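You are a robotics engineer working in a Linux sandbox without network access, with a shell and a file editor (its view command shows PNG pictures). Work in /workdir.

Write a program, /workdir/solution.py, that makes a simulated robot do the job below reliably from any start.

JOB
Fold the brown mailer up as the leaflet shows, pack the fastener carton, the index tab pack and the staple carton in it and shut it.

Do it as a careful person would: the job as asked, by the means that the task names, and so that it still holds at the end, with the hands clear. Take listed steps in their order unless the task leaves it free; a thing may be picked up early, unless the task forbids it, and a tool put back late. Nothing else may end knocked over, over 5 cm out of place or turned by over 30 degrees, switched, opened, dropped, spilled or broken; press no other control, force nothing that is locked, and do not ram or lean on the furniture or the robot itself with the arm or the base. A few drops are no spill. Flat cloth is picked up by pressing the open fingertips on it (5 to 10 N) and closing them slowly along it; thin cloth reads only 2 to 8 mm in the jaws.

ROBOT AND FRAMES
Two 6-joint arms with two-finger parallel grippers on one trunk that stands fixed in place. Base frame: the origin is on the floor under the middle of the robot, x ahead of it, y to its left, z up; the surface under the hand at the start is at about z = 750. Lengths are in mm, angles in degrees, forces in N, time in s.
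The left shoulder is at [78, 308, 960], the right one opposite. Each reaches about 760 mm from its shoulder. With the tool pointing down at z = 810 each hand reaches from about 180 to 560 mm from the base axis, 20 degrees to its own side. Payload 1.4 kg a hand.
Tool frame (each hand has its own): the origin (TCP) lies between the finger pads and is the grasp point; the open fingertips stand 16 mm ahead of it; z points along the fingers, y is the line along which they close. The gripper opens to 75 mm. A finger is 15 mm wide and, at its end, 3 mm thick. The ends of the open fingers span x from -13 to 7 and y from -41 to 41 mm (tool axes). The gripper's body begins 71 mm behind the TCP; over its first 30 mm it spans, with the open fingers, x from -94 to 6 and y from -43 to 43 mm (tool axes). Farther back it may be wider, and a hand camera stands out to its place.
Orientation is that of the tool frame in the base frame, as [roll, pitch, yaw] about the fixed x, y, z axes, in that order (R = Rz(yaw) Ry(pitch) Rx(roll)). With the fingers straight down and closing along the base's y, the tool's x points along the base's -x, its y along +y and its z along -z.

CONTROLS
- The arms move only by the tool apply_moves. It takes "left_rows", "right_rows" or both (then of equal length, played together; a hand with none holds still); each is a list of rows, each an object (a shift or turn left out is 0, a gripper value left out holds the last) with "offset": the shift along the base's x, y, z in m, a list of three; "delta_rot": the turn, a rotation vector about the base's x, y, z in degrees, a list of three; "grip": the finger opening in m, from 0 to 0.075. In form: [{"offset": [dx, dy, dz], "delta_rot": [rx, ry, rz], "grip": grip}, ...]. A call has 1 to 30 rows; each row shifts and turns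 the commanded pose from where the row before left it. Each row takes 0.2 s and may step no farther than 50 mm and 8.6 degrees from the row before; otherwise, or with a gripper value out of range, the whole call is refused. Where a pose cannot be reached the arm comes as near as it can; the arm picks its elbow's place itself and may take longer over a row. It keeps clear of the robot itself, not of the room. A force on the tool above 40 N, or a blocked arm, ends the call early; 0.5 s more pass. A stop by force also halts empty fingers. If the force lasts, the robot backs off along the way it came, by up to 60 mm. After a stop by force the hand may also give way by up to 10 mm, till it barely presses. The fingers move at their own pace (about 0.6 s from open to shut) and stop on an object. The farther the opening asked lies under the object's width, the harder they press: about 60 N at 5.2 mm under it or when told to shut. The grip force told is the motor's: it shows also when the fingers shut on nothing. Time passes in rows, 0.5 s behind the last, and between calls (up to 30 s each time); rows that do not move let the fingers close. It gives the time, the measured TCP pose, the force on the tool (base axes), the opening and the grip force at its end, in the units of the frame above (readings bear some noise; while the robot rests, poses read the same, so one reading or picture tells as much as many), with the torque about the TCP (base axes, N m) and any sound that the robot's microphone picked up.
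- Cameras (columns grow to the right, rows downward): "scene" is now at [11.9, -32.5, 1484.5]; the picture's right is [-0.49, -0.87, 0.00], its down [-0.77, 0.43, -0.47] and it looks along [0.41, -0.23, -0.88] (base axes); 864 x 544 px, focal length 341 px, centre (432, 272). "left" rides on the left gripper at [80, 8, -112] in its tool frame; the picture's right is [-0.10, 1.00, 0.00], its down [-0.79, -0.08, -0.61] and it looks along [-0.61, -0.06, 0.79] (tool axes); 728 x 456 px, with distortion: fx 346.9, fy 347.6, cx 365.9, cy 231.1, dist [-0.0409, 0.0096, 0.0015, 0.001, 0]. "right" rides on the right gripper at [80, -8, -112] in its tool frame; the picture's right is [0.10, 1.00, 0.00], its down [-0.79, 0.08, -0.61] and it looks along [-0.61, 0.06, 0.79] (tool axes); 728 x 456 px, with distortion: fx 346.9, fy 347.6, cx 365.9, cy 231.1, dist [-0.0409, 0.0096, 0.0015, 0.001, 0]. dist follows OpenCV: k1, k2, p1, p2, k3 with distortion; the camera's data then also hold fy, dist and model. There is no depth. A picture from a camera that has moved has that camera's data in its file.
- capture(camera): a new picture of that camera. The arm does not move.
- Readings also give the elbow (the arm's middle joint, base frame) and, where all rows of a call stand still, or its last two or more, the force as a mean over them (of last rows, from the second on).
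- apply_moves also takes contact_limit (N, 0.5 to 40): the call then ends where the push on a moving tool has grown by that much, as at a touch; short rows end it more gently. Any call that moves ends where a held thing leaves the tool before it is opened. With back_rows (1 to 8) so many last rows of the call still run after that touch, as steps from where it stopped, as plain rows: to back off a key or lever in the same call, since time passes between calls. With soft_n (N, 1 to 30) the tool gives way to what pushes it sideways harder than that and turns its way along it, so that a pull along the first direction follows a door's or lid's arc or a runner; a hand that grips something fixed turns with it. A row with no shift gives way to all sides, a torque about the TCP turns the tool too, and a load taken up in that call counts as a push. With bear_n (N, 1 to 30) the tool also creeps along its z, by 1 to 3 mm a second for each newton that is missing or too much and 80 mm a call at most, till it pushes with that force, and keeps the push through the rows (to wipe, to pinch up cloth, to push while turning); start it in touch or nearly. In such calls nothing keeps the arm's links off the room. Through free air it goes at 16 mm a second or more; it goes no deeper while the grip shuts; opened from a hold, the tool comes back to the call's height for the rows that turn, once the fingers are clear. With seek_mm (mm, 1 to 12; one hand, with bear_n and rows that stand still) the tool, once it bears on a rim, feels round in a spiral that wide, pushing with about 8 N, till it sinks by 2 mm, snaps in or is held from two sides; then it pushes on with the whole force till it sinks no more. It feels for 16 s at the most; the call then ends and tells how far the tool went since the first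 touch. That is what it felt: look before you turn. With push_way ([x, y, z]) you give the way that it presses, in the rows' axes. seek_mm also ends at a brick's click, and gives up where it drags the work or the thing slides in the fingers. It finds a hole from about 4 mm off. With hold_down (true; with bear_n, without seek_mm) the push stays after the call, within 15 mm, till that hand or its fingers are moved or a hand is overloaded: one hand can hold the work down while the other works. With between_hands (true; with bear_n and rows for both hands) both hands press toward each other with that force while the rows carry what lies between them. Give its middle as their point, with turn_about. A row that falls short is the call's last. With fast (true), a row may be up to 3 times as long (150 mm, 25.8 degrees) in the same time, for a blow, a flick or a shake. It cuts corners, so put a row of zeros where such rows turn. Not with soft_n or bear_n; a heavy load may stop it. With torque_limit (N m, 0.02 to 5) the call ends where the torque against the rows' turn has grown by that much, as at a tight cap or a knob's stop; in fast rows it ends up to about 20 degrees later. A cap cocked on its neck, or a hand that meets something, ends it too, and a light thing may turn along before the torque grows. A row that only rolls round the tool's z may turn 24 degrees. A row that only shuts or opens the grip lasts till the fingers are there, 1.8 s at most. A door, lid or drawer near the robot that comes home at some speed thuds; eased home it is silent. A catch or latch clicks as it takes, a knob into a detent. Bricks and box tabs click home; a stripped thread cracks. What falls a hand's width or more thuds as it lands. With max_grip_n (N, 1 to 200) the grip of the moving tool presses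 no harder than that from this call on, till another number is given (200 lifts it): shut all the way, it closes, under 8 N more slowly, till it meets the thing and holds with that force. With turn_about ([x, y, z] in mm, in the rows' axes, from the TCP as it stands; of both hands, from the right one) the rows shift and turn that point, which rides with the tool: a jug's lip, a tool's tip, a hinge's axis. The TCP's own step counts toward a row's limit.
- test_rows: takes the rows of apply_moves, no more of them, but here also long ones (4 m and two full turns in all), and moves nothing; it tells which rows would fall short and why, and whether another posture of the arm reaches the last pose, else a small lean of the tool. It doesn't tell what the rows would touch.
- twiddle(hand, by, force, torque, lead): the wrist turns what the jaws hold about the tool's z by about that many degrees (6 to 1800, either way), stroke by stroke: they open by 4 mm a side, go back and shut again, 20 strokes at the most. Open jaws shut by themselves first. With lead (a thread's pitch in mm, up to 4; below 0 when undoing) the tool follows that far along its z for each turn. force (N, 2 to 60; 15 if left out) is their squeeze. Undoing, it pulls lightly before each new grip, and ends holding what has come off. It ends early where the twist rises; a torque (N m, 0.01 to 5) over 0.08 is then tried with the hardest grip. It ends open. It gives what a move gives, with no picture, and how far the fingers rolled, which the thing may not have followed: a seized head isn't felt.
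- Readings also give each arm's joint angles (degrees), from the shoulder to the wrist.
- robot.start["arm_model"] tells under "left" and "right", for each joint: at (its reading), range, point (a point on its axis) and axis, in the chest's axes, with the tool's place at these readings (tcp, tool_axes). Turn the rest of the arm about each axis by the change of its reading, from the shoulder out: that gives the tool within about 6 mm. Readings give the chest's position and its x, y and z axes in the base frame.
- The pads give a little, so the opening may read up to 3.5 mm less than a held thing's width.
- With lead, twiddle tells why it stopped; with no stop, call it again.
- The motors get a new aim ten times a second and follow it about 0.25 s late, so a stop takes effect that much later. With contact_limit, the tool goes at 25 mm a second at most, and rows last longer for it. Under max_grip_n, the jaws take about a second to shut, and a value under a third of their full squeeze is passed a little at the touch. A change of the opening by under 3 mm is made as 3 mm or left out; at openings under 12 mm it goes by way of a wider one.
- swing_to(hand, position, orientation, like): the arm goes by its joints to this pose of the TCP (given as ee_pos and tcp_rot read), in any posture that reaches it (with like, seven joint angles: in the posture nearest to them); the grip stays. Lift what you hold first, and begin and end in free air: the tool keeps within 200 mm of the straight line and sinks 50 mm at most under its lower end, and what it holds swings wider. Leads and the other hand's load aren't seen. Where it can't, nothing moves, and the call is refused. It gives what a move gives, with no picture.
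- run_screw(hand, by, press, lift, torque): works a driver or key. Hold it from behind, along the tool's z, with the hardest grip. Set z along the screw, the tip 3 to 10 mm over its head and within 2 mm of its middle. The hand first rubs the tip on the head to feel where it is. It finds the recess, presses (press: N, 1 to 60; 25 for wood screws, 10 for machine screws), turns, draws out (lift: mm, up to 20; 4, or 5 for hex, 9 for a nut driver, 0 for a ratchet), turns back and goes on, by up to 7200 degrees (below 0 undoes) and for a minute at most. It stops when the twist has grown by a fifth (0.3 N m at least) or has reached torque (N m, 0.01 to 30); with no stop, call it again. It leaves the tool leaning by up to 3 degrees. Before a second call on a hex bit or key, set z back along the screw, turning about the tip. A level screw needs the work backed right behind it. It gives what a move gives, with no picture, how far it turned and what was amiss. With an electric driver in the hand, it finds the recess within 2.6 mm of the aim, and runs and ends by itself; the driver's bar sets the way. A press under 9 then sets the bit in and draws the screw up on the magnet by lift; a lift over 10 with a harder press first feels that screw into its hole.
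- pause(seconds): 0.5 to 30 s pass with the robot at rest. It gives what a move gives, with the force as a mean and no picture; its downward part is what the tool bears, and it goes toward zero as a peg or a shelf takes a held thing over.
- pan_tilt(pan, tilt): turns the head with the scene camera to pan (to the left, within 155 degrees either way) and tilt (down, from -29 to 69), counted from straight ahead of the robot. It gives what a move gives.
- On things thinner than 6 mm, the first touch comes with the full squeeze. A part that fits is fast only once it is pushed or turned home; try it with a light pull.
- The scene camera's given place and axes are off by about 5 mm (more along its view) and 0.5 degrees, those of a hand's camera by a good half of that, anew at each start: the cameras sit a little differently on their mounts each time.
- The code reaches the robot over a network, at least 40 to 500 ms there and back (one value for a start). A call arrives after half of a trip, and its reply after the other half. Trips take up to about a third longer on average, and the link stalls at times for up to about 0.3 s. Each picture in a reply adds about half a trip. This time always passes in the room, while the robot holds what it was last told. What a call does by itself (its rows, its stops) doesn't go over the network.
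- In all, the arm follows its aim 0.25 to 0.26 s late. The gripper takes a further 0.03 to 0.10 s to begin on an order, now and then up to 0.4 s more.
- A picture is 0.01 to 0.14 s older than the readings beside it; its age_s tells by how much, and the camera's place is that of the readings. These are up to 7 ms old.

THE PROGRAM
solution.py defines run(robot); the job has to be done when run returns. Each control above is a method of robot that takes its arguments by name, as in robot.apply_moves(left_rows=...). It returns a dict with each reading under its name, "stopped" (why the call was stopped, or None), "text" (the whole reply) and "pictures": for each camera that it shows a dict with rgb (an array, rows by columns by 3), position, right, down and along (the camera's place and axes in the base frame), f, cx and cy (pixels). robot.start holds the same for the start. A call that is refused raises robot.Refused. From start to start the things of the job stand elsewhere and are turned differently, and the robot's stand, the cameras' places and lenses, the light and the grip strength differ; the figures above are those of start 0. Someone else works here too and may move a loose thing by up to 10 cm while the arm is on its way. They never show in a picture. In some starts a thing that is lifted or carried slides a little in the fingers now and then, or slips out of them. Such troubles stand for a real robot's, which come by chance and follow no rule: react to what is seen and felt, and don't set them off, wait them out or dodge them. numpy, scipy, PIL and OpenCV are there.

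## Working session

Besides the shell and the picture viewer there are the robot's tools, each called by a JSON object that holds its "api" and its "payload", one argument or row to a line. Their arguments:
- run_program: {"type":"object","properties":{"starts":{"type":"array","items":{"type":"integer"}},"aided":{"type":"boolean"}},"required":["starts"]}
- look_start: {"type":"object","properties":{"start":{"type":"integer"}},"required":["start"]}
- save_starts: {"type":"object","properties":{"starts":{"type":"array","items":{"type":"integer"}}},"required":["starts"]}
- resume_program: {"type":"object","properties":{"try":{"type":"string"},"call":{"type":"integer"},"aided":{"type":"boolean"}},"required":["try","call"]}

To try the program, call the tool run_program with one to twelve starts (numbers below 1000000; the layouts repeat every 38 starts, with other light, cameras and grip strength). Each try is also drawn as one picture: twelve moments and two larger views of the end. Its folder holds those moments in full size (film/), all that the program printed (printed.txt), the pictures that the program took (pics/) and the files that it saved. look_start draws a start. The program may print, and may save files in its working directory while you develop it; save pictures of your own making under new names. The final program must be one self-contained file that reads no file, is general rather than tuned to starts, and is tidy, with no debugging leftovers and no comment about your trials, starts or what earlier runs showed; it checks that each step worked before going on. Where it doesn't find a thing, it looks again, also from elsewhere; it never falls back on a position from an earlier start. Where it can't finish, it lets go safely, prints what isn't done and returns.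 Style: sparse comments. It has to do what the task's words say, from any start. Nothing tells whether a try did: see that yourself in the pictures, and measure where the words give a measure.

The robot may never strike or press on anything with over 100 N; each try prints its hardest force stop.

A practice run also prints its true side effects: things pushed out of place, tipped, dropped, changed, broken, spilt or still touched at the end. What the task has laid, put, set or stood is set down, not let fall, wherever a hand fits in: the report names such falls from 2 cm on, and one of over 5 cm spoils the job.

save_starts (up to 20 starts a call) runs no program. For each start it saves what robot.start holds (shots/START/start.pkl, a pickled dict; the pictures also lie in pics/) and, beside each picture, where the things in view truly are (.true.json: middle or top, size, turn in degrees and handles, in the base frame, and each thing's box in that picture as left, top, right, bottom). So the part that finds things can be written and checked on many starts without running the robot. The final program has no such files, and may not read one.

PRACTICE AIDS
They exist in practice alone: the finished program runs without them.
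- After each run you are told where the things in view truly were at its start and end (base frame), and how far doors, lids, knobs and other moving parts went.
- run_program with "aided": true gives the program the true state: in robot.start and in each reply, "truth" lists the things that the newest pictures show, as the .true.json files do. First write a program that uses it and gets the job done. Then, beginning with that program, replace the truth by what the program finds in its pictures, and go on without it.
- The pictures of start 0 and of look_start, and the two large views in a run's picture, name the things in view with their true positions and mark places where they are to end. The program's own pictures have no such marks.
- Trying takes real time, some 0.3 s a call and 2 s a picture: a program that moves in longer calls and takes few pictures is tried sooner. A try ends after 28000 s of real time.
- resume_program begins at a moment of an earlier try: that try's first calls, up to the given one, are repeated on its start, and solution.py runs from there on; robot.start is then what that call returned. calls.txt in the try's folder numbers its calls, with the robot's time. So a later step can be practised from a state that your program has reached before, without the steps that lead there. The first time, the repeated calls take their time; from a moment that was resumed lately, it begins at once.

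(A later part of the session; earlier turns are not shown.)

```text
truly, at the end (base frame, mm): brown mailer middle [352.0, -378.0, 752.0], turned -64.0 degrees; fastener carton middle [290.0, 140.0, 766.0], turned -93.0 degrees; brown mailer inside top [355.0, -377.0, 753.0], turned -64.0 degrees; index tab pack middle [375.0, 140.0, 766.0], turned -90.0 degrees; staple carton middle [460.0, 140.0, 766.0], turned -87.0 degrees; brown mailer front wall middle [300.0, -403.0, 786.0], turned to 90.5 degrees (shut 90.0, open 0.0); brown mailer right front ear middle [364.0, -476.0, 784.0], turned to 82.6 degrees (shut 90.0, open 0.0); brown mailer left front ear middle [285.0, -313.0, 784.0], turned to 93.5 degrees (shut 90.0, open 0.0); brown mailer right outer wall middle [407.0, -493.0, 752.0], turned to -0.0 degrees (shut 90.0, open 0.0); brown mailer right back ear middle [455.0, -428.0, 791.0], turned to 90.0 degrees (shut 90.0, open 0.0); brown mailer right wall top middle [424.0, -528.0, 752.0], turned to 0.0 degrees (shut 90.0, open 0.0); brown mailer left back ear middle [377.0, -268.0, 791.0], turned to 94.0 degrees (shut 90.0, open 0.0); brown mailer back wall middle [429.0, -340.0, 770.0], turned to 32.9 degrees (shut 90.0, open 0.0); brown mailer left outer wall middle [296.0, -263.0, 752.0], turned to 0.0 degrees (shut 90.0, open 0.0); brown mailer right inner wall middle [440.0, -561.0, 752.0], turned to 0.0 degrees (shut 90.0, open 0.0); brown mailer left wall top middle [279.0, -229.0, 752.0], turned to -0.0 degrees (shut 90.0, open 0.0)
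truly, parts that move: brown mailer left outer wall turns from 90 (shut) to 0 (open) degrees: -0 at the start, -0 to 5 on the way, 0 at the end; brown mailer left lid wing turns from 90 (shut) to 0 (open) degrees: 0 at the start, 0 to 0.1 on the way, 0 at the end; brown mailer left wall top turns from 90 (shut) to 0 (open) degrees: 0 at the start, -0.1 to 2.5 on the way, -0 at the end; brown mailer left back ear turns from 90 (shut) to 0 (open) degrees: 0 at the start, -0.4 to 158.5 on the way, 94 at the end; brown mailer left front ear turns from 90 (shut) to 0 (open) degrees: -0 at the start, -55.8 to 159.1 on the way, 93.5 at the end; brown mailer left inner wall turns from 90 (shut) to 0 (open) degrees: 0 at the start, 0 to 2.1 on the way, 0.2 at the end; brown mailer back wall turns from 90 (shut) to 0 (open) degrees: -0 at the start, -0 to 91.8 on the way, 32.9 at the end; brown mailer front wall turns from 90 (shut) to 0 (open) degrees: 0 at the start, -0.3 to 154.3 on the way, 90.5 at the end
Trouble with the back wall and the left side: the back wall does not stand upright.
Trouble with the back wall and the left side: the front is not between the fingers.
Trouble with the back wall and the left side: the left arm cannot reach [ 262. -328.  854.] (joints [73. 78.  9. 49. 93. 12.]).
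Trouble with the back wall and the left side: the left arm cannot reach [ 262. -328.  853.] (joints [73. 78.  9. 48. 93. 12.]).
Not done: the back wall and the left side, the right side, packing the fastener carton, packing the index tab pack, packing the staple carton, the right wing, the tuck flap, the left wing, shutting the lid.

start 206: the program ran to its end; ended at 1047 s after 533 calls; force stops 0; side effects: none; picture: runs/074_start206/film.png
truly, at the start (base frame, mm): brown mailer middle [359.0, -103.0, 751.0], turned -86.0 degrees; fastener carton middle [340.0, 240.0, 766.0], turned -93.0 degrees; brown mailer inside top [363.0, -103.0, 753.0], turned -86.0 degrees; index tab pack middle [425.0, 240.0, 766.0], turned -90.0 degrees; staple carton middle [510.0, 240.0, 766.0], turned -87.0 degrees; goods board middle [425.0, 240.0, 754.0], turned -90.0 degrees; brown mailer left front ear middle [261.0, 6.0, 751.0], turned to -0.0 degrees (shut 90.0, open 0.0); brown mailer front wall middle [268.0, -110.0, 751.0], turned to 0.0 degrees (shut 90.0, open 0.0); brown mailer left inner wall middle [345.0, 99.0, 751.0], turned to 0.0 degrees (shut 90.0, open 0.0); brown mailer left outer wall middle [350.0, 24.0, 751.0], turned to -0.0 degrees (shut 90.0, open 0.0); brown mailer left wall top middle [348.0, 62.0, 751.0], turned to 0.0 degrees (shut 90.0, open 0.0); brown mailer right front ear middle [277.0, -225.0, 751.0], turned to -0.0 degrees (shut 90.0, open 0.0); brown mailer left back ear middle [442.0, 18.0, 751.0], turned to 0.0 degrees (shut 90.0, open 0.0); brown mailer back wall middle [451.0, -97.0, 751.0], turned to -0.0 degrees (shut 90.0, open 0.0); brown mailer right outer wall middle [368.0, -231.0, 751.0], turned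 to -0.0 degrees (shut 90.0, open 0.0); stationery drawer middle [364.0, 250.0, 637.0], slid to 0.0 (shut 0.0, open 270.0)
truly, at the end (base frame, mm): brown mailer middle [399.0, -106.0, 751.0], turned -80.0 degrees; brown mailer inside top [403.0, -105.0, 753.0], turned -80.0 degrees; staple carton middle [400.0, -109.0, 794.0], turned -80.0 degrees; brown mailer right front ear middle [383.0, -200.0, 785.0], turned to 89.5 degrees (shut 90.0, open 0.0); brown mailer right wall top middle [415.0, -195.0, 821.0], turned to 82.4 degrees (shut 90.0, open 0.0); goods board middle [425.0, 240.0, 754.0], turned -90.0 degrees; brown mailer right outer wall middle [415.0, -198.0, 786.0], turned to 89.6 degrees (shut 90.0, open 0.0); brown mailer right inner wall middle [414.0, -191.0, 787.0], turned to 97.0 degrees (shut 90.0, open 0.0); brown mailer right lid wing middle [414.0, -183.0, 793.0], turned to 99.1 degrees (shut 90.0, open 0.0); cleaning drawer middle [363.0, -550.0, 637.0], slid to 0.0 (shut 0.0, open 270.0); brown mailer front wall middle [342.0, -116.0, 786.0], turned to 89.3 degrees (shut 90.0, open 0.0); stationery drawer middle [364.0, 250.0, 637.0], slid to 0.0 (shut 0.0, open 270.0); brown mailer lid middle [399.0, -106.0, 818.0], turned to 91.3 degrees (shut 90.0, open 0.0); dusting cloth middle [633.0, -618.0, 833.0], its own corners [[761.0, -602.0, 825.0], [750.0, -587.0, 830.0], [752.0, -584.0, 836.0], [751.0, -610.0, 841.0]], 27% lying open; brown mailer back wall middle [455.0, -96.0, 786.0], turned to 91.1 degrees (shut 90.0, open 0.0)
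truly, parts that move: brown mailer left front ear turns from 90 (shut) to 0 (open) degrees: -0 at the start, -56.5 to 159.9 on the way, 89.6 at the end; brown mailer front wall turns from 90 (shut) to 0 (open) degrees: 0 at the start, 0 to 154.5 on the way, 89.3 at the end; brown mailer left inner wall turns from 90 (shut) to 0 (open) degrees: 0 at the start, 0 to 109.4 on the way, 94.4 at the end; brown mailer left outer wall turns from 90 (shut) to 0 (open) degrees: -0 at the start, -1.4 to 90.5 on the way, 89.6 at the end; brown mailer left wall top turns from 90 (shut) to 0 (open) degrees: 0 at the start, 0 to 98 on the way, 85 at the end; brown mailer right front ear turns from 90 (shut) to 0 (open) degrees: -0 at the start, -51 to 161.4 on the way, 89.5 at the end; brown mailer left back ear turns from 90 (shut) to 0 (open) degrees: 0 at the start, -0.2 to 161.7 on the way, 89.5 at the end; brown mailer back wall turns from 90 (shut) to 0 (open) degrees: -0 at the start, -0 to 91.8 on the way, 91.1 at the end
The mailer is folded, packed and shut.

start 207: the program ran to its end; ended at 1160 s after 564 calls; force stops 0; side effects: none; picture: runs/074_start207/film.png
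truly, at the start (base frame, mm): brown mailer middle [425.0, -97.0, 751.0], turned -70.0 degrees; fastener carton middle [340.0, 290.0, 766.0], turned -93.0 degrees; brown mailer inside top [428.0, -96.0, 753.0], turned -70.0 degrees; index tab pack middle [425.0, 290.0, 766.0], turned -90.0 degrees; staple carton middle [510.0, 290.0, 766.0], turned -87.0 degrees; brown mailer left front ear middle [300.0, -20.0, 751.0], turned to -0.0 degrees (shut 90.0, open 0.0); brown mailer front wall middle [339.0, -129.0, 751.0], turned to 0.0 degrees (shut 90.0, open 0.0); brown mailer left outer wall middle [381.0, 23.0, 751.0], turned to -0.0 degrees (shut 90.0, open 0.0); brown mailer left wall top middle [368.0, 59.0, 751.0], turned to 0.0 degrees (shut 90.0, open 0.0); goods board middle [425.0, 290.0, 754.0], turned -90.0 degrees; brown mailer left inner wall middle [355.0, 94.0, 751.0], turned to 0.0 degrees (shut 90.0, open 0.0); brown mailer right front ear middle [379.0, -237.0, 751.0], turned to -0.0 degrees (shut 90.0, open 0.0); brown mailer left back ear middle [470.0, 43.0, 751.0], turned to 0.0 degrees (shut 90.0, open 0.0); brown mailer back wall middle [511.0, -65.0, 751.0], turned to -0.0 degrees (shut 90.0, open 0.0); brown mailer right outer wall middle [469.0, -217.0, 751.0], turned to -0.0 degrees (shut 90.0, open 0.0); brown mailer right wall top middle [482.0, -253.0, 751.0], turned to 0.0 degrees (shut 90.0, open 0.0)
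truly, at the end (base frame, mm): brown mailer middle [411.0, -108.0, 751.0], turned -82.0 degrees; brown mailer inside top [415.0, -107.0, 753.0], turned -82.0 degrees; staple carton middle [412.0, -104.0, 794.0], turned -80.0 degrees; goods board middle [425.0, 290.0, 754.0], turned -90.0 degrees; brown mailer right front ear middle [391.0, -202.0, 785.0], turned to 89.5 degrees (shut 90.0, open 0.0); brown mailer right wall top middle [423.0, -197.0, 821.0], turned to 82.6 degrees (shut 90.0, open 0.0); cleaning drawer middle [364.0, -500.0, 637.0], slid to 0.0 (shut 0.0, open 270.0); brown mailer right outer wall middle [424.0, -200.0, 786.0], turned to 89.6 degrees (shut 90.0, open 0.0); brown mailer right inner wall middle [423.0, -193.0, 787.0], turned to 96.8 degrees (shut 90.0, open 0.0); brown mailer right lid wing middle [423.0, -186.0, 793.0], turned to 97.0 degrees (shut 90.0, open 0.0); stationery drawer middle [364.0, 300.0, 637.0], slid to 0.0 (shut 0.0, open 270.0); brown mailer front wall middle [354.0, -116.0, 786.0], turned to 89.3 degrees (shut 90.0, open 0.0); brown mailer lid middle [411.0, -108.0, 818.0], turned to 91.3 degrees (shut 90.0, open 0.0); dusting cloth middle [633.0, -568.0, 833.0], its own corners [[761.0, -551.0, 825.0], [750.0, -537.0, 830.0], [752.0, -534.0, 836.0], [752.0, -560.0, 841.0]], 27% lying open; brown mailer back wall middle [467.0, -100.0, 786.0], turned to 91.1 degrees (shut 90.0, open 0.0)
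truly, parts that move: brown mailer left front ear turns from 90 (shut) to 0 (open) degrees: -0 at the start, -58.1 to 158.5 on the way, 89.6 at the end; brown mailer front wall turns from 90 (shut) to 0 (open) degrees: 0 at the start, -0.1 to 155 on the way, 89.3 at the end; brown mailer left outer wall turns from 90 (shut) to 0 (open) degrees: -0 at the start, -0.7 to 90.4 on the way, 89.6 at the end; brown mailer left wall top turns from 90 (shut) to 0 (open) degrees: 0 at the start, 0 to 97.6 on the way, 83.8 at the end; brown mailer left inner wall turns from 90 (shut) to 0 (open) degrees: 0 at the start, 0 to 109.6 on the way, 95.5 at the end; brown mailer right front ear turns from 90 (shut) to 0 (open) degrees: -0 at the start, -52.8 to 159.8 on the way, 89.5 at the end; brown mailer left back ear turns from 90 (shut) to 0 (open) degrees: 0 at the start, -0.4 to 162.3 on the way, 89.5 at the end; brown mailer back wall turns from 90 (shut) to 0 (open) degrees: -0 at the start, -0 to 91.1 on the way, 91.1 at the end
Trouble with the back wall and the left side: the back wall does not stand upright.
The mailer is folded, packed and shut.

start 208: the program ran to its end; ended at 1688 s after 739 calls; force stops 0; side effects: none; picture: runs/074_start208/film.png
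truly, at the start (base frame, mm): brown mailer middle [275.0, -172.0, 751.0], turned -97.0 degrees; fastener carton middle [290.0, 190.0, 766.0], turned -93.0 degrees; brown mailer inside top [279.0, -173.0, 753.0], turned -97.0 degrees; index tab pack middle [375.0, 190.0, 766.0], turned -90.0 degrees; staple carton middle [460.0, 190.0, 766.0], turned -87.0 degrees; goods board middle [375.0, 190.0, 754.0], turned -90.0 degrees; brown mailer left inner wall middle [301.0, 29.0, 751.0], turned to 0.0 degrees (shut 90.0, open 0.0); brown mailer back wall middle [367.0, -184.0, 751.0], turned to -0.0 degrees (shut 90.0, open 0.0); brown mailer left outer wall middle [292.0, -45.0, 751.0], turned to -0.0 degrees (shut 90.0, open 0.0); brown mailer left back ear middle [380.0, -69.0, 751.0], turned to 0.0 degrees (shut 90.0, open 0.0); brown mailer left wall top middle [297.0, -8.0, 751.0], turned to 0.0 degrees (shut 90.0, open 0.0); brown mailer front wall middle [184.0, -160.0, 751.0], turned to 0.0 degrees (shut 90.0, open 0.0); brown mailer left front ear middle [200.0, -46.0, 751.0], turned to -0.0 degrees (shut 90.0, open 0.0); brown mailer lid middle [456.0, -196.0, 751.0], turned to -0.0 degrees (shut 90.0, open 0.0); brown mailer left lid wing middle [470.0, -89.0, 751.0], turned to 0.0 degrees (shut 90.0, open 0.0); brown mailer right back ear middle [350.0, -298.0, 751.0], turned to 0.0 degrees (shut 90.0, open 0.0)
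truly, at the end (base frame, mm): brown mailer middle [409.0, -104.0, 751.0], turned -83.0 degrees; staple carton middle [410.0, -106.0, 794.0], turned -81.0 degrees; brown mailer right front ear middle [388.0, -197.0, 785.0], turned to 89.5 degrees (shut 90.0, open 0.0); brown mailer right wall top middle [420.0, -193.0, 821.0], turned to 83.6 degrees (shut 90.0, open 0.0); brown mailer right outer wall middle [421.0, -197.0, 786.0], turned to 89.6 degrees (shut 90.0, open 0.0); brown mailer right inner wall middle [420.0, -189.0, 787.0], turned to 95.7 degrees (shut 90.0, open 0.0); goods board middle [375.0, 190.0, 754.0], turned -90.0 degrees; brown mailer right lid wing middle [420.0, -182.0, 793.0], turned to 96.6 degrees (shut 90.0, open 0.0); cleaning drawer middle [313.0, -600.0, 637.0], slid to 0.0 (shut 0.0, open 270.0); brown mailer front wall middle [351.0, -111.0, 786.0], turned to 89.3 degrees (shut 90.0, open 0.0); brown mailer lid middle [409.0, -104.0, 818.0], turned to 91.3 degrees (shut 90.0, open 0.0); index card middle [610.0, 520.0, 751.0], turned -87.0 degrees; dusting cloth middle [583.0, -668.0, 833.0], its own corners [[711.0, -652.0, 825.0], [700.0, -637.0, 830.0], [702.0, -634.0, 836.0], [701.0, -660.0, 841.0]], 27% lying open; brown mailer back wall middle [465.0, -97.0, 786.0], turned to 91.1 degrees (shut 90.0, open 0.0)
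truly, parts that move: brown mailer left inner wall turns from 90 (shut) to 0 (open) degrees: 0 at the start, -0.1 to 109 on the way, 94.7 at the end; brown mailer back wall turns from 90 (shut) to 0 (open) degrees: -0 at the start, -0 to 92.4 on the way, 91.1 at the end; brown mailer left outer wall turns from 90 (shut) to 0 (open) degrees: -0 at the start, -1.5 to 90.4 on the way, 89.6 at the end; brown mailer left back ear turns from 90 (shut) to 0 (open) degrees: 0 at the start, -0.6 to 158.9 on the way, 89.5 at the end; brown mailer left wall top turns from 90 (shut) to 0 (open) degrees: 0 at the start, -0.2 to 98 on the way, 84.7 at the end; brown mailer front wall turns from 90 (shut) to 0 (open) degrees: 0 at the start, -0.6 to 154.5 on the way, 89.3 at the end; brown mailer left front ear turns from 90 (shut) to 0 (open) degrees: -0 at the start, -56.3 to 154.4 on the way, 89.5 at the end; brown mailer lid turns from 90 (shut) to 0 (open) degrees: -0 at the start, -6.4 to 91.3 on the way, 91.3 at the end
Trouble with the front wall: the card does not come off the table.
Trouble with packing the index tab pack: the index tab pack does not get into the hand.
The mailer is folded, packed and shut.

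start 209: the program ran to its end; ended at 1122 s after 520 calls; force stops 0; side effects: none; picture: runs/074_start209/film.png
truly, at the start (base frame, mm): brown mailer middle [448.0, -173.0, 751.0], turned -96.0 degrees; fastener carton middle [390.0, 190.0, 766.0], turned -93.0 degrees; brown mailer inside top [452.0, -173.0, 753.0], turned -96.0 degrees; index tab pack middle [475.0, 190.0, 766.0], turned -90.0 degrees; staple carton middle [560.0, 190.0, 766.0], turned -87.0 degrees; brown mailer front wall middle [357.0, -162.0, 751.0], turned to 0.0 degrees (shut 90.0, open 0.0); brown mailer left front ear middle [371.0, -48.0, 751.0], turned to -0.0 degrees (shut 90.0, open 0.0); brown mailer right front ear middle [345.0, -277.0, 751.0], turned to -0.0 degrees (shut 90.0, open 0.0); brown mailer left outer wall middle [462.0, -46.0, 751.0], turned to -0.0 degrees (shut 90.0, open 0.0); brown mailer left wall top middle [466.0, -8.0, 751.0], turned to 0.0 degrees (shut 90.0, open 0.0); brown mailer right outer wall middle [434.0, -300.0, 751.0], turned to -0.0 degrees (shut 90.0, open 0.0); brown mailer left inner wall middle [471.0, 29.0, 751.0], turned to 0.0 degrees (shut 90.0, open 0.0); brown mailer right wall top middle [429.0, -338.0, 751.0], turned to 0.0 degrees (shut 90.0, open 0.0); brown mailer back wall middle [539.0, -183.0, 751.0], turned to -0.0 degrees (shut 90.0, open 0.0); brown mailer left back ear middle [551.0, -68.0, 751.0], turned to 0.0 degrees (shut 90.0, open 0.0); brown mailer right inner wall middle [425.0, -375.0, 751.0], turned to 0.0 degrees (shut 90.0, open 0.0)
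truly, at the end (base frame, mm): brown mailer middle [407.0, -109.0, 751.0], turned -83.0 degrees; staple carton middle [412.0, -112.0, 794.0], turned -81.0 degrees; brown mailer right front ear middle [386.0, -203.0, 785.0], turned to 89.5 degrees (shut 90.0, open 0.0); brown mailer right wall top middle [418.0, -199.0, 821.0], turned to 81.8 degrees (shut 90.0, open 0.0); brown mailer right outer wall middle [419.0, -202.0, 786.0], turned to 89.7 degrees (shut 90.0, open 0.0); brown mailer right inner wall middle [418.0, -195.0, 788.0], turned to 97.6 degrees (shut 90.0, open 0.0); brown mailer right lid wing middle [418.0, -188.0, 793.0], turned to 95.9 degrees (shut 90.0, open 0.0); cleaning drawer middle [413.0, -600.0, 637.0], slid to 0.0 (shut 0.0, open 270.0); brown mailer front wall middle [349.0, -117.0, 786.0], turned to 89.3 degrees (shut 90.0, open 0.0); goods board middle [475.0, 190.0, 754.0], turned -90.0 degrees; brown mailer lid middle [407.0, -109.0, 818.0], turned to 91.3 degrees (shut 90.0, open 0.0); stationery drawer middle [414.0, 200.0, 637.0], slid to 0.0 (shut 0.0, open 270.0); brown mailer back wall middle [463.0, -102.0, 786.0], turned to 91.1 degrees (shut 90.0, open 0.0)
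truly, parts that move: brown mailer front wall turns from 90 (shut) to 0 (open) degrees: 0 at the start, 0 to 154.9 on the way, 89.3 at the end; brown mailer left front ear turns from 90 (shut) to 0 (open) degrees: -0 at the start, -57.6 to 160.2 on the way, 89.6 at the end; brown mailer right front ear turns from 90 (shut) to 0 (open) degrees: -0 at the start, -52.4 to 161.6 on the way, 89.5 at the end; brown mailer left outer wall turns from 90 (shut) to 0 (open) degrees: -0 at the start, -1.5 to 90.5 on the way, 89.6 at the end; brown mailer left wall top turns from 90 (shut) to 0 (open) degrees: 0 at the start, -0.2 to 97.6 on the way, 83.3 at the end; brown mailer right outer wall turns from 90 (shut) to 0 (open) degrees: -0 at the start, -0 to 90.5 on the way, 89.7 at the end; brown mailer left inner wall turns from 90 (shut) to 0 (open) degrees: 0 at the start, -0.1 to 109.5 on the way, 96 at the end; brown mailer right wall top turns from 90 (shut) to 0 (open) degrees: 0 at the start, -0.1 to 98.2 on the way, 81.8 at the end
The mailer is folded, packed and shut.

start 210: the program ran to its end; ended at 1068 s after 524 calls; force stops 0; side effects: none; picture: runs/074_start210/film.png
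truly, at the start (base frame, mm): brown mailer middle [400.0, -264.0, 751.0], turned -89.0 degrees; fastener carton middle [358.0, 103.0, 766.0], turned -94.0 degrees; brown mailer inside top [404.0, -264.0, 753.0], turned -89.0 degrees; index tab pack middle [443.0, 102.0, 766.0], turned -90.0 degrees; staple carton middle [528.0, 101.0, 766.0], turned -87.0 degrees; brown mailer left front ear middle [307.0, -150.0, 751.0], turned to -0.0 degrees (shut 90.0, open 0.0); brown mailer front wall middle [309.0, -265.0, 751.0], turned to 0.0 degrees (shut 90.0, open 0.0); brown mailer left outer wall middle [398.0, -136.0, 751.0], turned to -0.0 degrees (shut 90.0, open 0.0); goods board middle [443.0, 102.0, 754.0], turned -90.0 degrees; brown mailer left wall top middle [397.0, -98.0, 751.0], turned to 0.0 degrees (shut 90.0, open 0.0); brown mailer left inner wall middle [396.0, -61.0, 751.0], turned to 0.0 degrees (shut 90.0, open 0.0); brown mailer left back ear middle [489.0, -146.0, 751.0], turned to 0.0 degrees (shut 90.0, open 0.0); brown mailer back wall middle [492.0, -262.0, 751.0], turned to -0.0 degrees (shut 90.0, open 0.0); brown mailer right front ear middle [312.0, -381.0, 751.0], turned to -0.0 degrees (shut 90.0, open 0.0); brown mailer right outer wall middle [403.0, -392.0, 751.0], turned to -0.0 degrees (shut 90.0, open 0.0); brown mailer right back ear middle [493.0, -377.0, 751.0], turned to 0.0 degrees (shut 90.0, open 0.0)
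truly, at the end (base frame, mm): brown mailer middle [421.0, -108.0, 751.0], turned -82.0 degrees; staple carton middle [422.0, -116.0, 794.0], turned -80.0 degrees; brown mailer right front ear middle [401.0, -202.0, 785.0], turned to 89.5 degrees (shut 90.0, open 0.0); brown mailer right wall top middle [433.0, -198.0, 821.0], turned to 82.5 degrees (shut 90.0, open 0.0); brown mailer right outer wall middle [433.0, -201.0, 786.0], turned to 89.6 degrees (shut 90.0, open 0.0); brown mailer right inner wall middle [432.0, -194.0, 787.0], turned to 96.8 degrees (shut 90.0, open 0.0); brown mailer right lid wing middle [433.0, -186.0, 793.0], turned to 97.5 degrees (shut 90.0, open 0.0); brown mailer front wall middle [363.0, -116.0, 786.0], turned to 89.3 degrees (shut 90.0, open 0.0); brown mailer lid middle [421.0, -108.0, 818.0], turned to 91.3 degrees (shut 90.0, open 0.0); cleaning drawer middle [363.0, -700.0, 637.0], slid to 0.0 (shut 0.0, open 270.0); brown mailer back wall middle [477.0, -101.0, 786.0], turned to 91.1 degrees (shut 90.0, open 0.0); goods board middle [443.0, 102.0, 754.0], turned -90.0 degrees
truly, parts that move: brown mailer left front ear turns from 90 (shut) to 0 (open) degrees: -0 at the start, -56.3 to 159.2 on the way, 89.8 at the end; brown mailer front wall turns from 90 (shut) to 0 (open) degrees: 0 at the start, 0 to 154.5 on the way, 89.3 at the end; brown mailer left outer wall turns from 90 (shut) to 0 (open) degrees: -0 at the start, -1.4 to 90.5 on the way, 89.6 at the end; brown mailer left wall top turns from 90 (shut) to 0 (open) degrees: 0 at the start, -0.1 to 98.1 on the way, 83.9 at the end; brown mailer left inner wall turns from 90 (shut) to 0 (open) degrees: 0 at the start, 0 to 109.6 on the way, 95.4 at the end;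 brown mailer left back ear turns from 90 (shut) to 0 (open) degrees: 0 at the start, 0 to 159.3 on the way, 89.5 at the end; brown mailer back wall turns from 90 (shut) to 0 (open) degrees: -0 at the start, -0 to 92.4 on the way, 91.1 at the end; brown mailer right front ear turns from 90 (shut) to 0 (open) degrees: -0 at the start, -50.8 to 159.8 on the way, 89.5 at the end
The mailer is folded, packed and shut.

start 211: the program ran to its end; ended at 1043 s after 514 calls; force stops 0; side effects: none; picture: runs/074_start211/film.png
truly, at the start (base frame, mm): brown mailer middle [420.0, -163.0, 751.0], turned -122.0 degrees; fastener carton middle [390.0, 240.0, 766.0], turned -93.0 degrees; brown mailer inside top [423.0, -165.0, 753.0], turned -122.0 degrees; index tab pack middle [475.0, 240.0, 766.0], turned -90.0 degrees; staple carton middle [560.0, 240.0, 766.0], turned -87.0 degrees; brown mailer front wall middle [342.0, -114.0, 751.0], turned to 0.0 degrees (shut 90.0, open 0.0); brown mailer right front ear middle [282.0, -213.0, 751.0], turned to -0.0 degrees (shut 90.0, open 0.0); brown mailer left front ear middle [404.0, -17.0, 751.0], turned to -0.0 degrees (shut 90.0, open 0.0); brown mailer right outer wall middle [352.0, -271.0, 751.0], turned to -0.0 degrees (shut 90.0, open 0.0); brown mailer right wall top middle [332.0, -303.0, 751.0], turned to 0.0 degrees (shut 90.0, open 0.0); brown mailer left outer wall middle [488.0, -54.0, 751.0], turned to -0.0 degrees (shut 90.0, open 0.0); brown mailer right inner wall middle [312.0, -335.0, 751.0], turned to 0.0 degrees (shut 90.0, open 0.0); brown mailer back wall middle [498.0, -212.0, 751.0], turned to -0.0 degrees (shut 90.0, open 0.0); brown mailer right back ear middle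 [435.0, -309.0, 751.0], turned to 0.0 degrees (shut 90.0, open 0.0); brown mailer left wall top middle [508.0, -22.0, 751.0], turned to 0.0 degrees (shut 90.0, open 0.0); brown mailer left back ear middle [558.0, -113.0, 751.0], turned to 0.0 degrees (shut 90.0, open 0.0)
truly, at the end (base frame, mm): brown mailer middle [405.0, -108.0, 751.0], turned -82.0 degrees; staple carton middle [409.0, -111.0, 794.0], turned -81.0 degrees; brown mailer right front ear middle [386.0, -202.0, 785.0], turned to 89.5 degrees (shut 90.0, open 0.0); brown mailer right wall top middle [418.0, -197.0, 821.0], turned to 84.2 degrees (shut 90.0, open 0.0); brown mailer right outer wall middle [418.0, -200.0, 786.0], turned to 89.6 degrees (shut 90.0, open 0.0); brown mailer right inner wall middle [417.0, -193.0, 787.0], turned to 95.2 degrees (shut 90.0, open 0.0); brown mailer right lid wing middle [418.0, -186.0, 793.0], turned to 95.8 degrees (shut 90.0, open 0.0); goods board middle [475.0, 240.0, 754.0], turned -90.0 degrees; cleaning drawer middle [413.0, -550.0, 637.0], slid to 0.0 (shut 0.0, open 270.0); brown mailer front wall middle [348.0, -116.0, 786.0], turned to 89.3 degrees (shut 90.0, open 0.0); brown mailer lid middle [405.0, -108.0, 818.0], turned to 91.3 degrees (shut 90.0, open 0.0); stationery drawer middle [414.0, 250.0, 637.0], slid to 0.0 (shut 0.0, open 270.0); brown mailer back wall middle [461.0, -100.0, 786.0], turned to 91.1 degrees (shut 90.0, open 0.0)
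truly, parts that move: brown mailer front wall turns from 90 (shut) to 0 (open) degrees: 0 at the start, 0 to 154.8 on the way, 89.3 at the end; brown mailer right front ear turns from 90 (shut) to 0 (open) degrees: -0 at the start, -51.6 to 162.4 on the way, 89.5 at the end; brown mailer left front ear turns from 90 (shut) to 0 (open) degrees: -0 at the start, -57.4 to 158.7 on the way, 89.8 at the end; brown mailer right outer wall turns from 90 (shut) to 0 (open) degrees: -0 at the start, -0.1 to 90.4 on the way, 89.6 at the end; brown mailer right wall top turns from 90 (shut) to 0 (open) degrees: 0 at the start, -0.1 to 98.3 on the way, 84.2 at the end; brown mailer left outer wall turns from 90 (shut) to 0 (open) degrees: -0 at the start, -1.2 to 90.4 on the way, 89.6 at the end; brown mailer right inner wall turns from 90 (shut) to 0 (open) degrees: 0 at the start, 0 to 108.7 on the way, 95.2 at the end; brown mailer back wall turns from 90 (shut) to 0 (open) degrees: -0 at the start, -0 to 91.1 on the way, 91.1 at the end
The mailer is folded, packed and shut.
```

```bash
cd /workdir; for d in $(ls -d runs/*_start2[01][0-9]); do echo "${d:5}: $(cat $d/printed.txt | tr '\n' ' ' | cut -c1-300)"; done
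```

```text
074_start200: The mailer is folded, packed and shut. 
074_start201: The mailer is folded, packed and shut. 
074_start202: The mailer is folded, packed and shut. 
074_start203: The mailer is folded, packed and shut. 
074_start204: Trouble with the front wall: the card does not come off the table. Trouble with the front wall: stopped in row 20 (left hand): the force on the tool passed its limit at 40 N (the readings are from after the stop); the commanded pose is now the measured one. Trouble with the left front ear: the front
074_start205: Trouble with the back wall and the left side: the back wall does not stand upright. Trouble with the back wall and the left side: the front is not between the fingers. Trouble with the back wall and the left side: the left arm cannot reach [ 262. -328.  854.] (joints [73. 78.  9. 49. 93. 12.]). Trou
074_start206: The mailer is folded, packed and shut. 
074_start207: Trouble with the back wall and the left side: the back wall does not stand upright. The mailer is folded, packed and shut. 
074_start208: Trouble with the front wall: the card does not come off the table. Trouble with packing the index tab pack: the index tab pack does not get into the hand. The mailer is folded, packed and shut. 
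074_start209: The mailer is folded, packed and shut. 
074_start210: The mailer is folded, packed and shut. 
074_start211: The mailer is folded, packed and shut. 
```

```bash
cd /workdir; cmp solution.py old/solution_074.py && echo same; for s in 205 207; do echo == $s; ls runs/074_start$s/film | tr '\n' ' '; echo; awk '{printf "%s:%s:%s ", $1, int($2), substr($4,1,1)}' runs/074_start$s/calls.txt | cut -d' ' -f195-275; ls runs/074_start$s/pics | grep png | tr '\n' ' ' | sed 's/.png//g; s/_scene//g' | cut -c1-900; echo; done
```

```text
same
== 205
00_0s.png 01_50s.png 02_81s.png 03_148s.png 04_214s.png 05_289s.png 06_378s.png 07_422s.png 08_476s.png 09_508s.png 10_566s.png 11_605s.png 
195:398:a 196:399:a 197:400:a 198:401:a 199:401:a 200:402:a 201:403:a 202:404:a 203:405:a 204:406:a 205:414:p 206:417:a 207:418:a 208:421:a 209:421:c 210:421:c 211:421:c 212:425:a 213:427:a 214:428:a 215:428:a 216:430:a 217:434:a 218:442:p 219:444:a 220:446:a 221:447:a 222:450:a 223:450:c 224:453:a 225:455:a 226:456:a 227:457:a 228:458:a 229:460:a 230:463:a 231:472:p 232:474:a 233:476:a 234:477:a 235:479:a 236:479:c 237:483:a 238:484:a 239:485:a 240:486:a 241:487:a 242:490:a 243:491:a 244:493:a 245:496:a 246:497:a 247:502:a 248:504:a 249:505:a 250:506:a 251:506:c 252:508:a 253:508:c 254:512:a 255:514:a 256:515:a 257:516:a 258:517:a 259:519:a 260:520:a 261:521:a 262:521:c 263:524:a 264:525:a 265:526:a 266:530:a 267:532:a 268:533:a 269:535:a 270:539:a 271:539:c 272:540:c 273:547:a 274:548:a 275:549:a
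000_left 000_right 000 004 007_left 009_left 012_left 014_left 018_right 021_right 024_right 026_right 030 031 046 048 051_left 053_left 056_left 058_left 062_right 065_right 067_right 070_right 073 087 090 100 117 120 148 151 162 182 186 194 213 214 241 242 243 256 270 286 288 297 306 307 319 320 327 328 

== 207
00_0s.png 01_129s.png 02_412s.png 03_560s.png 04_712s.png 05_803s.png 06_831s.png 07_881s.png 08_948s.png 09_1047s.png 10_1094s.png 11_1160s.png 
195:428:a 196:430:a 197:433:a 198:437:p 199:439:a 200:440:a 201:442:a 202:443:a 203:444:a 204:445:a 205:446:a 206:446:a 207:447:a 208:448:a 209:449:a 210:450:a 211:452:a 212:460:p 213:463:a 214:464:a 215:467:a 216:467:c 217:468:c 218:468:c 219:472:a 220:474:a 221:475:a 222:476:a 223:477:a 224:480:a 225:484:a 226:492:p 227:494:a 228:496:a 229:498:a 230:501:a 231:501:c 232:504:a 233:506:a 234:507:a 235:508:a 236:511:a 237:515:a 238:523:p 239:525:a 240:528:a 241:529:a 242:532:a 243:532:c 244:535:a 245:537:a 246:538:a 247:539:a 248:541:a 249:543:a 250:545:a 251:548:a 252:549:a 253:555:a 254:557:a 255:558:a 256:559:a 257:559:c 258:561:a 259:561:c 260:566:a 261:568:a 262:569:a 263:570:a 264:572:a 265:574:a 266:574:a 267:575:c 268:577:a 269:579:a 270:580:a 271:584:a 272:587:a 273:588:a 274:590:a 275:594:a
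000_left 000_right 000 004 007_left 009_left 012_left 014_left 018_right 021_right 024_right 026_right 030 031 052 067 069 071_left 074_left 077_left 079_left 083_right 086_right 088_right 091_right 094 107 123 126 156 159 168 188 192 202 221 222 250 251 252 266 279 293 295 303 312 313 323 324 339 348 350 370 375 380 411 412 414 416_left 421_left 426 428 439 440 441 443 445_left 449_left 454 456 468 469 470 472 474_left 478_left 483 485 497 498 506 522 527 535 544 547 565 568 573 602 
```

View /workdir/runs/074_start205/film.png

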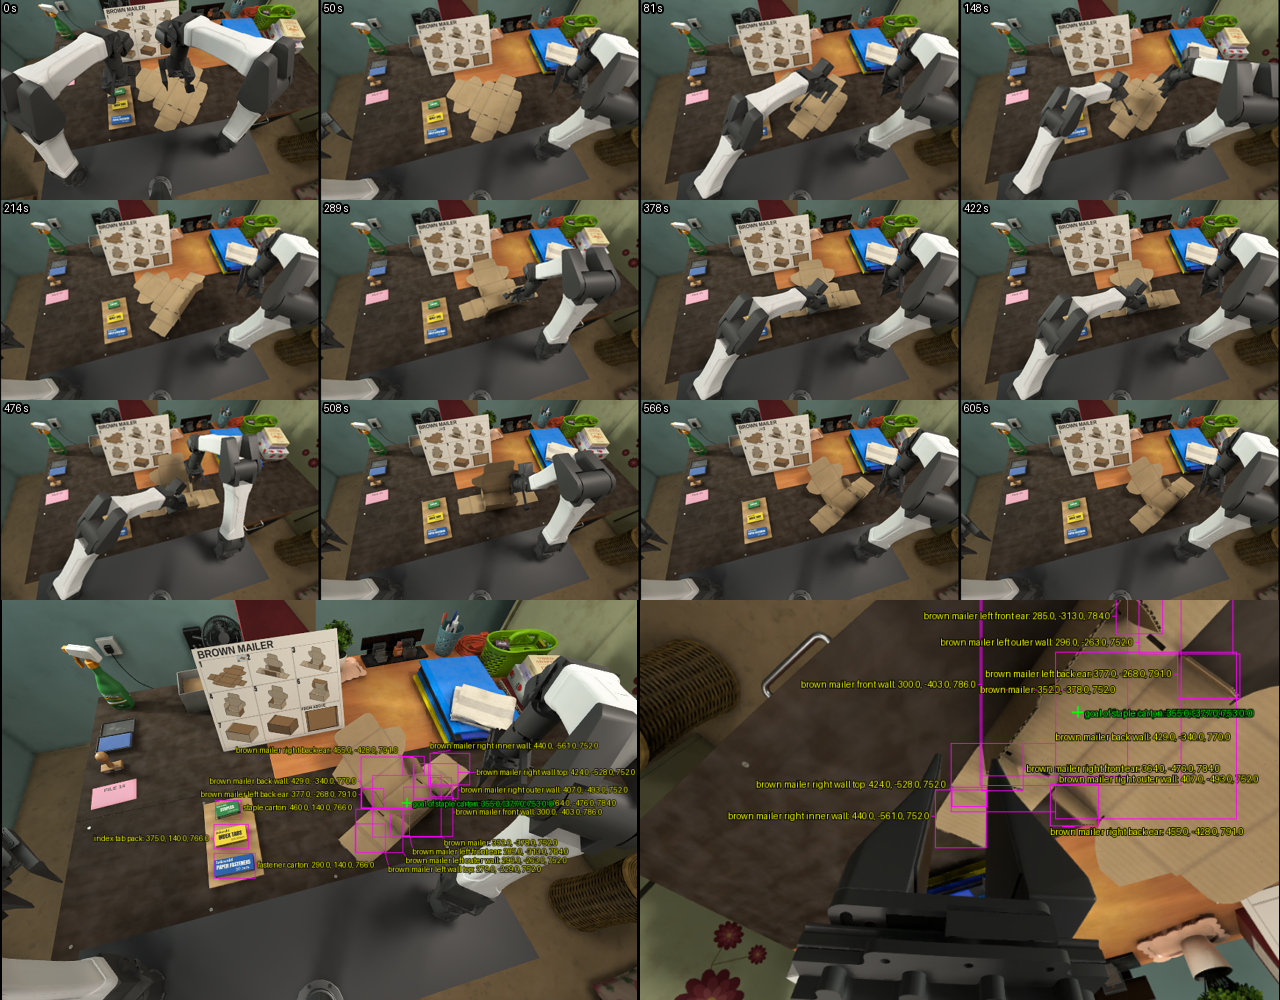

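```bash
cd /workdir && ls && wc -l src/*.py solution.py && cmp solution.py old/solution_074.py && echo same && ls runs | tail -15
```

```text
dev
old
pics
runs
shots
solution.py
src
start0
   254 src/a_base.py
    75 src/b_box.py
   411 src/c_cam.py
   215 src/d_rig.py
   122 src/dbg.py
  1015 src/e_job.py
  1920 solution.py
  4012 total
same
073_start113
073_start114
073_start115
074_start200
074_start201
074_start202
074_start203
074_start204
074_start205
074_start206
074_start207
074_start208
074_start209
074_start210
074_start211
```

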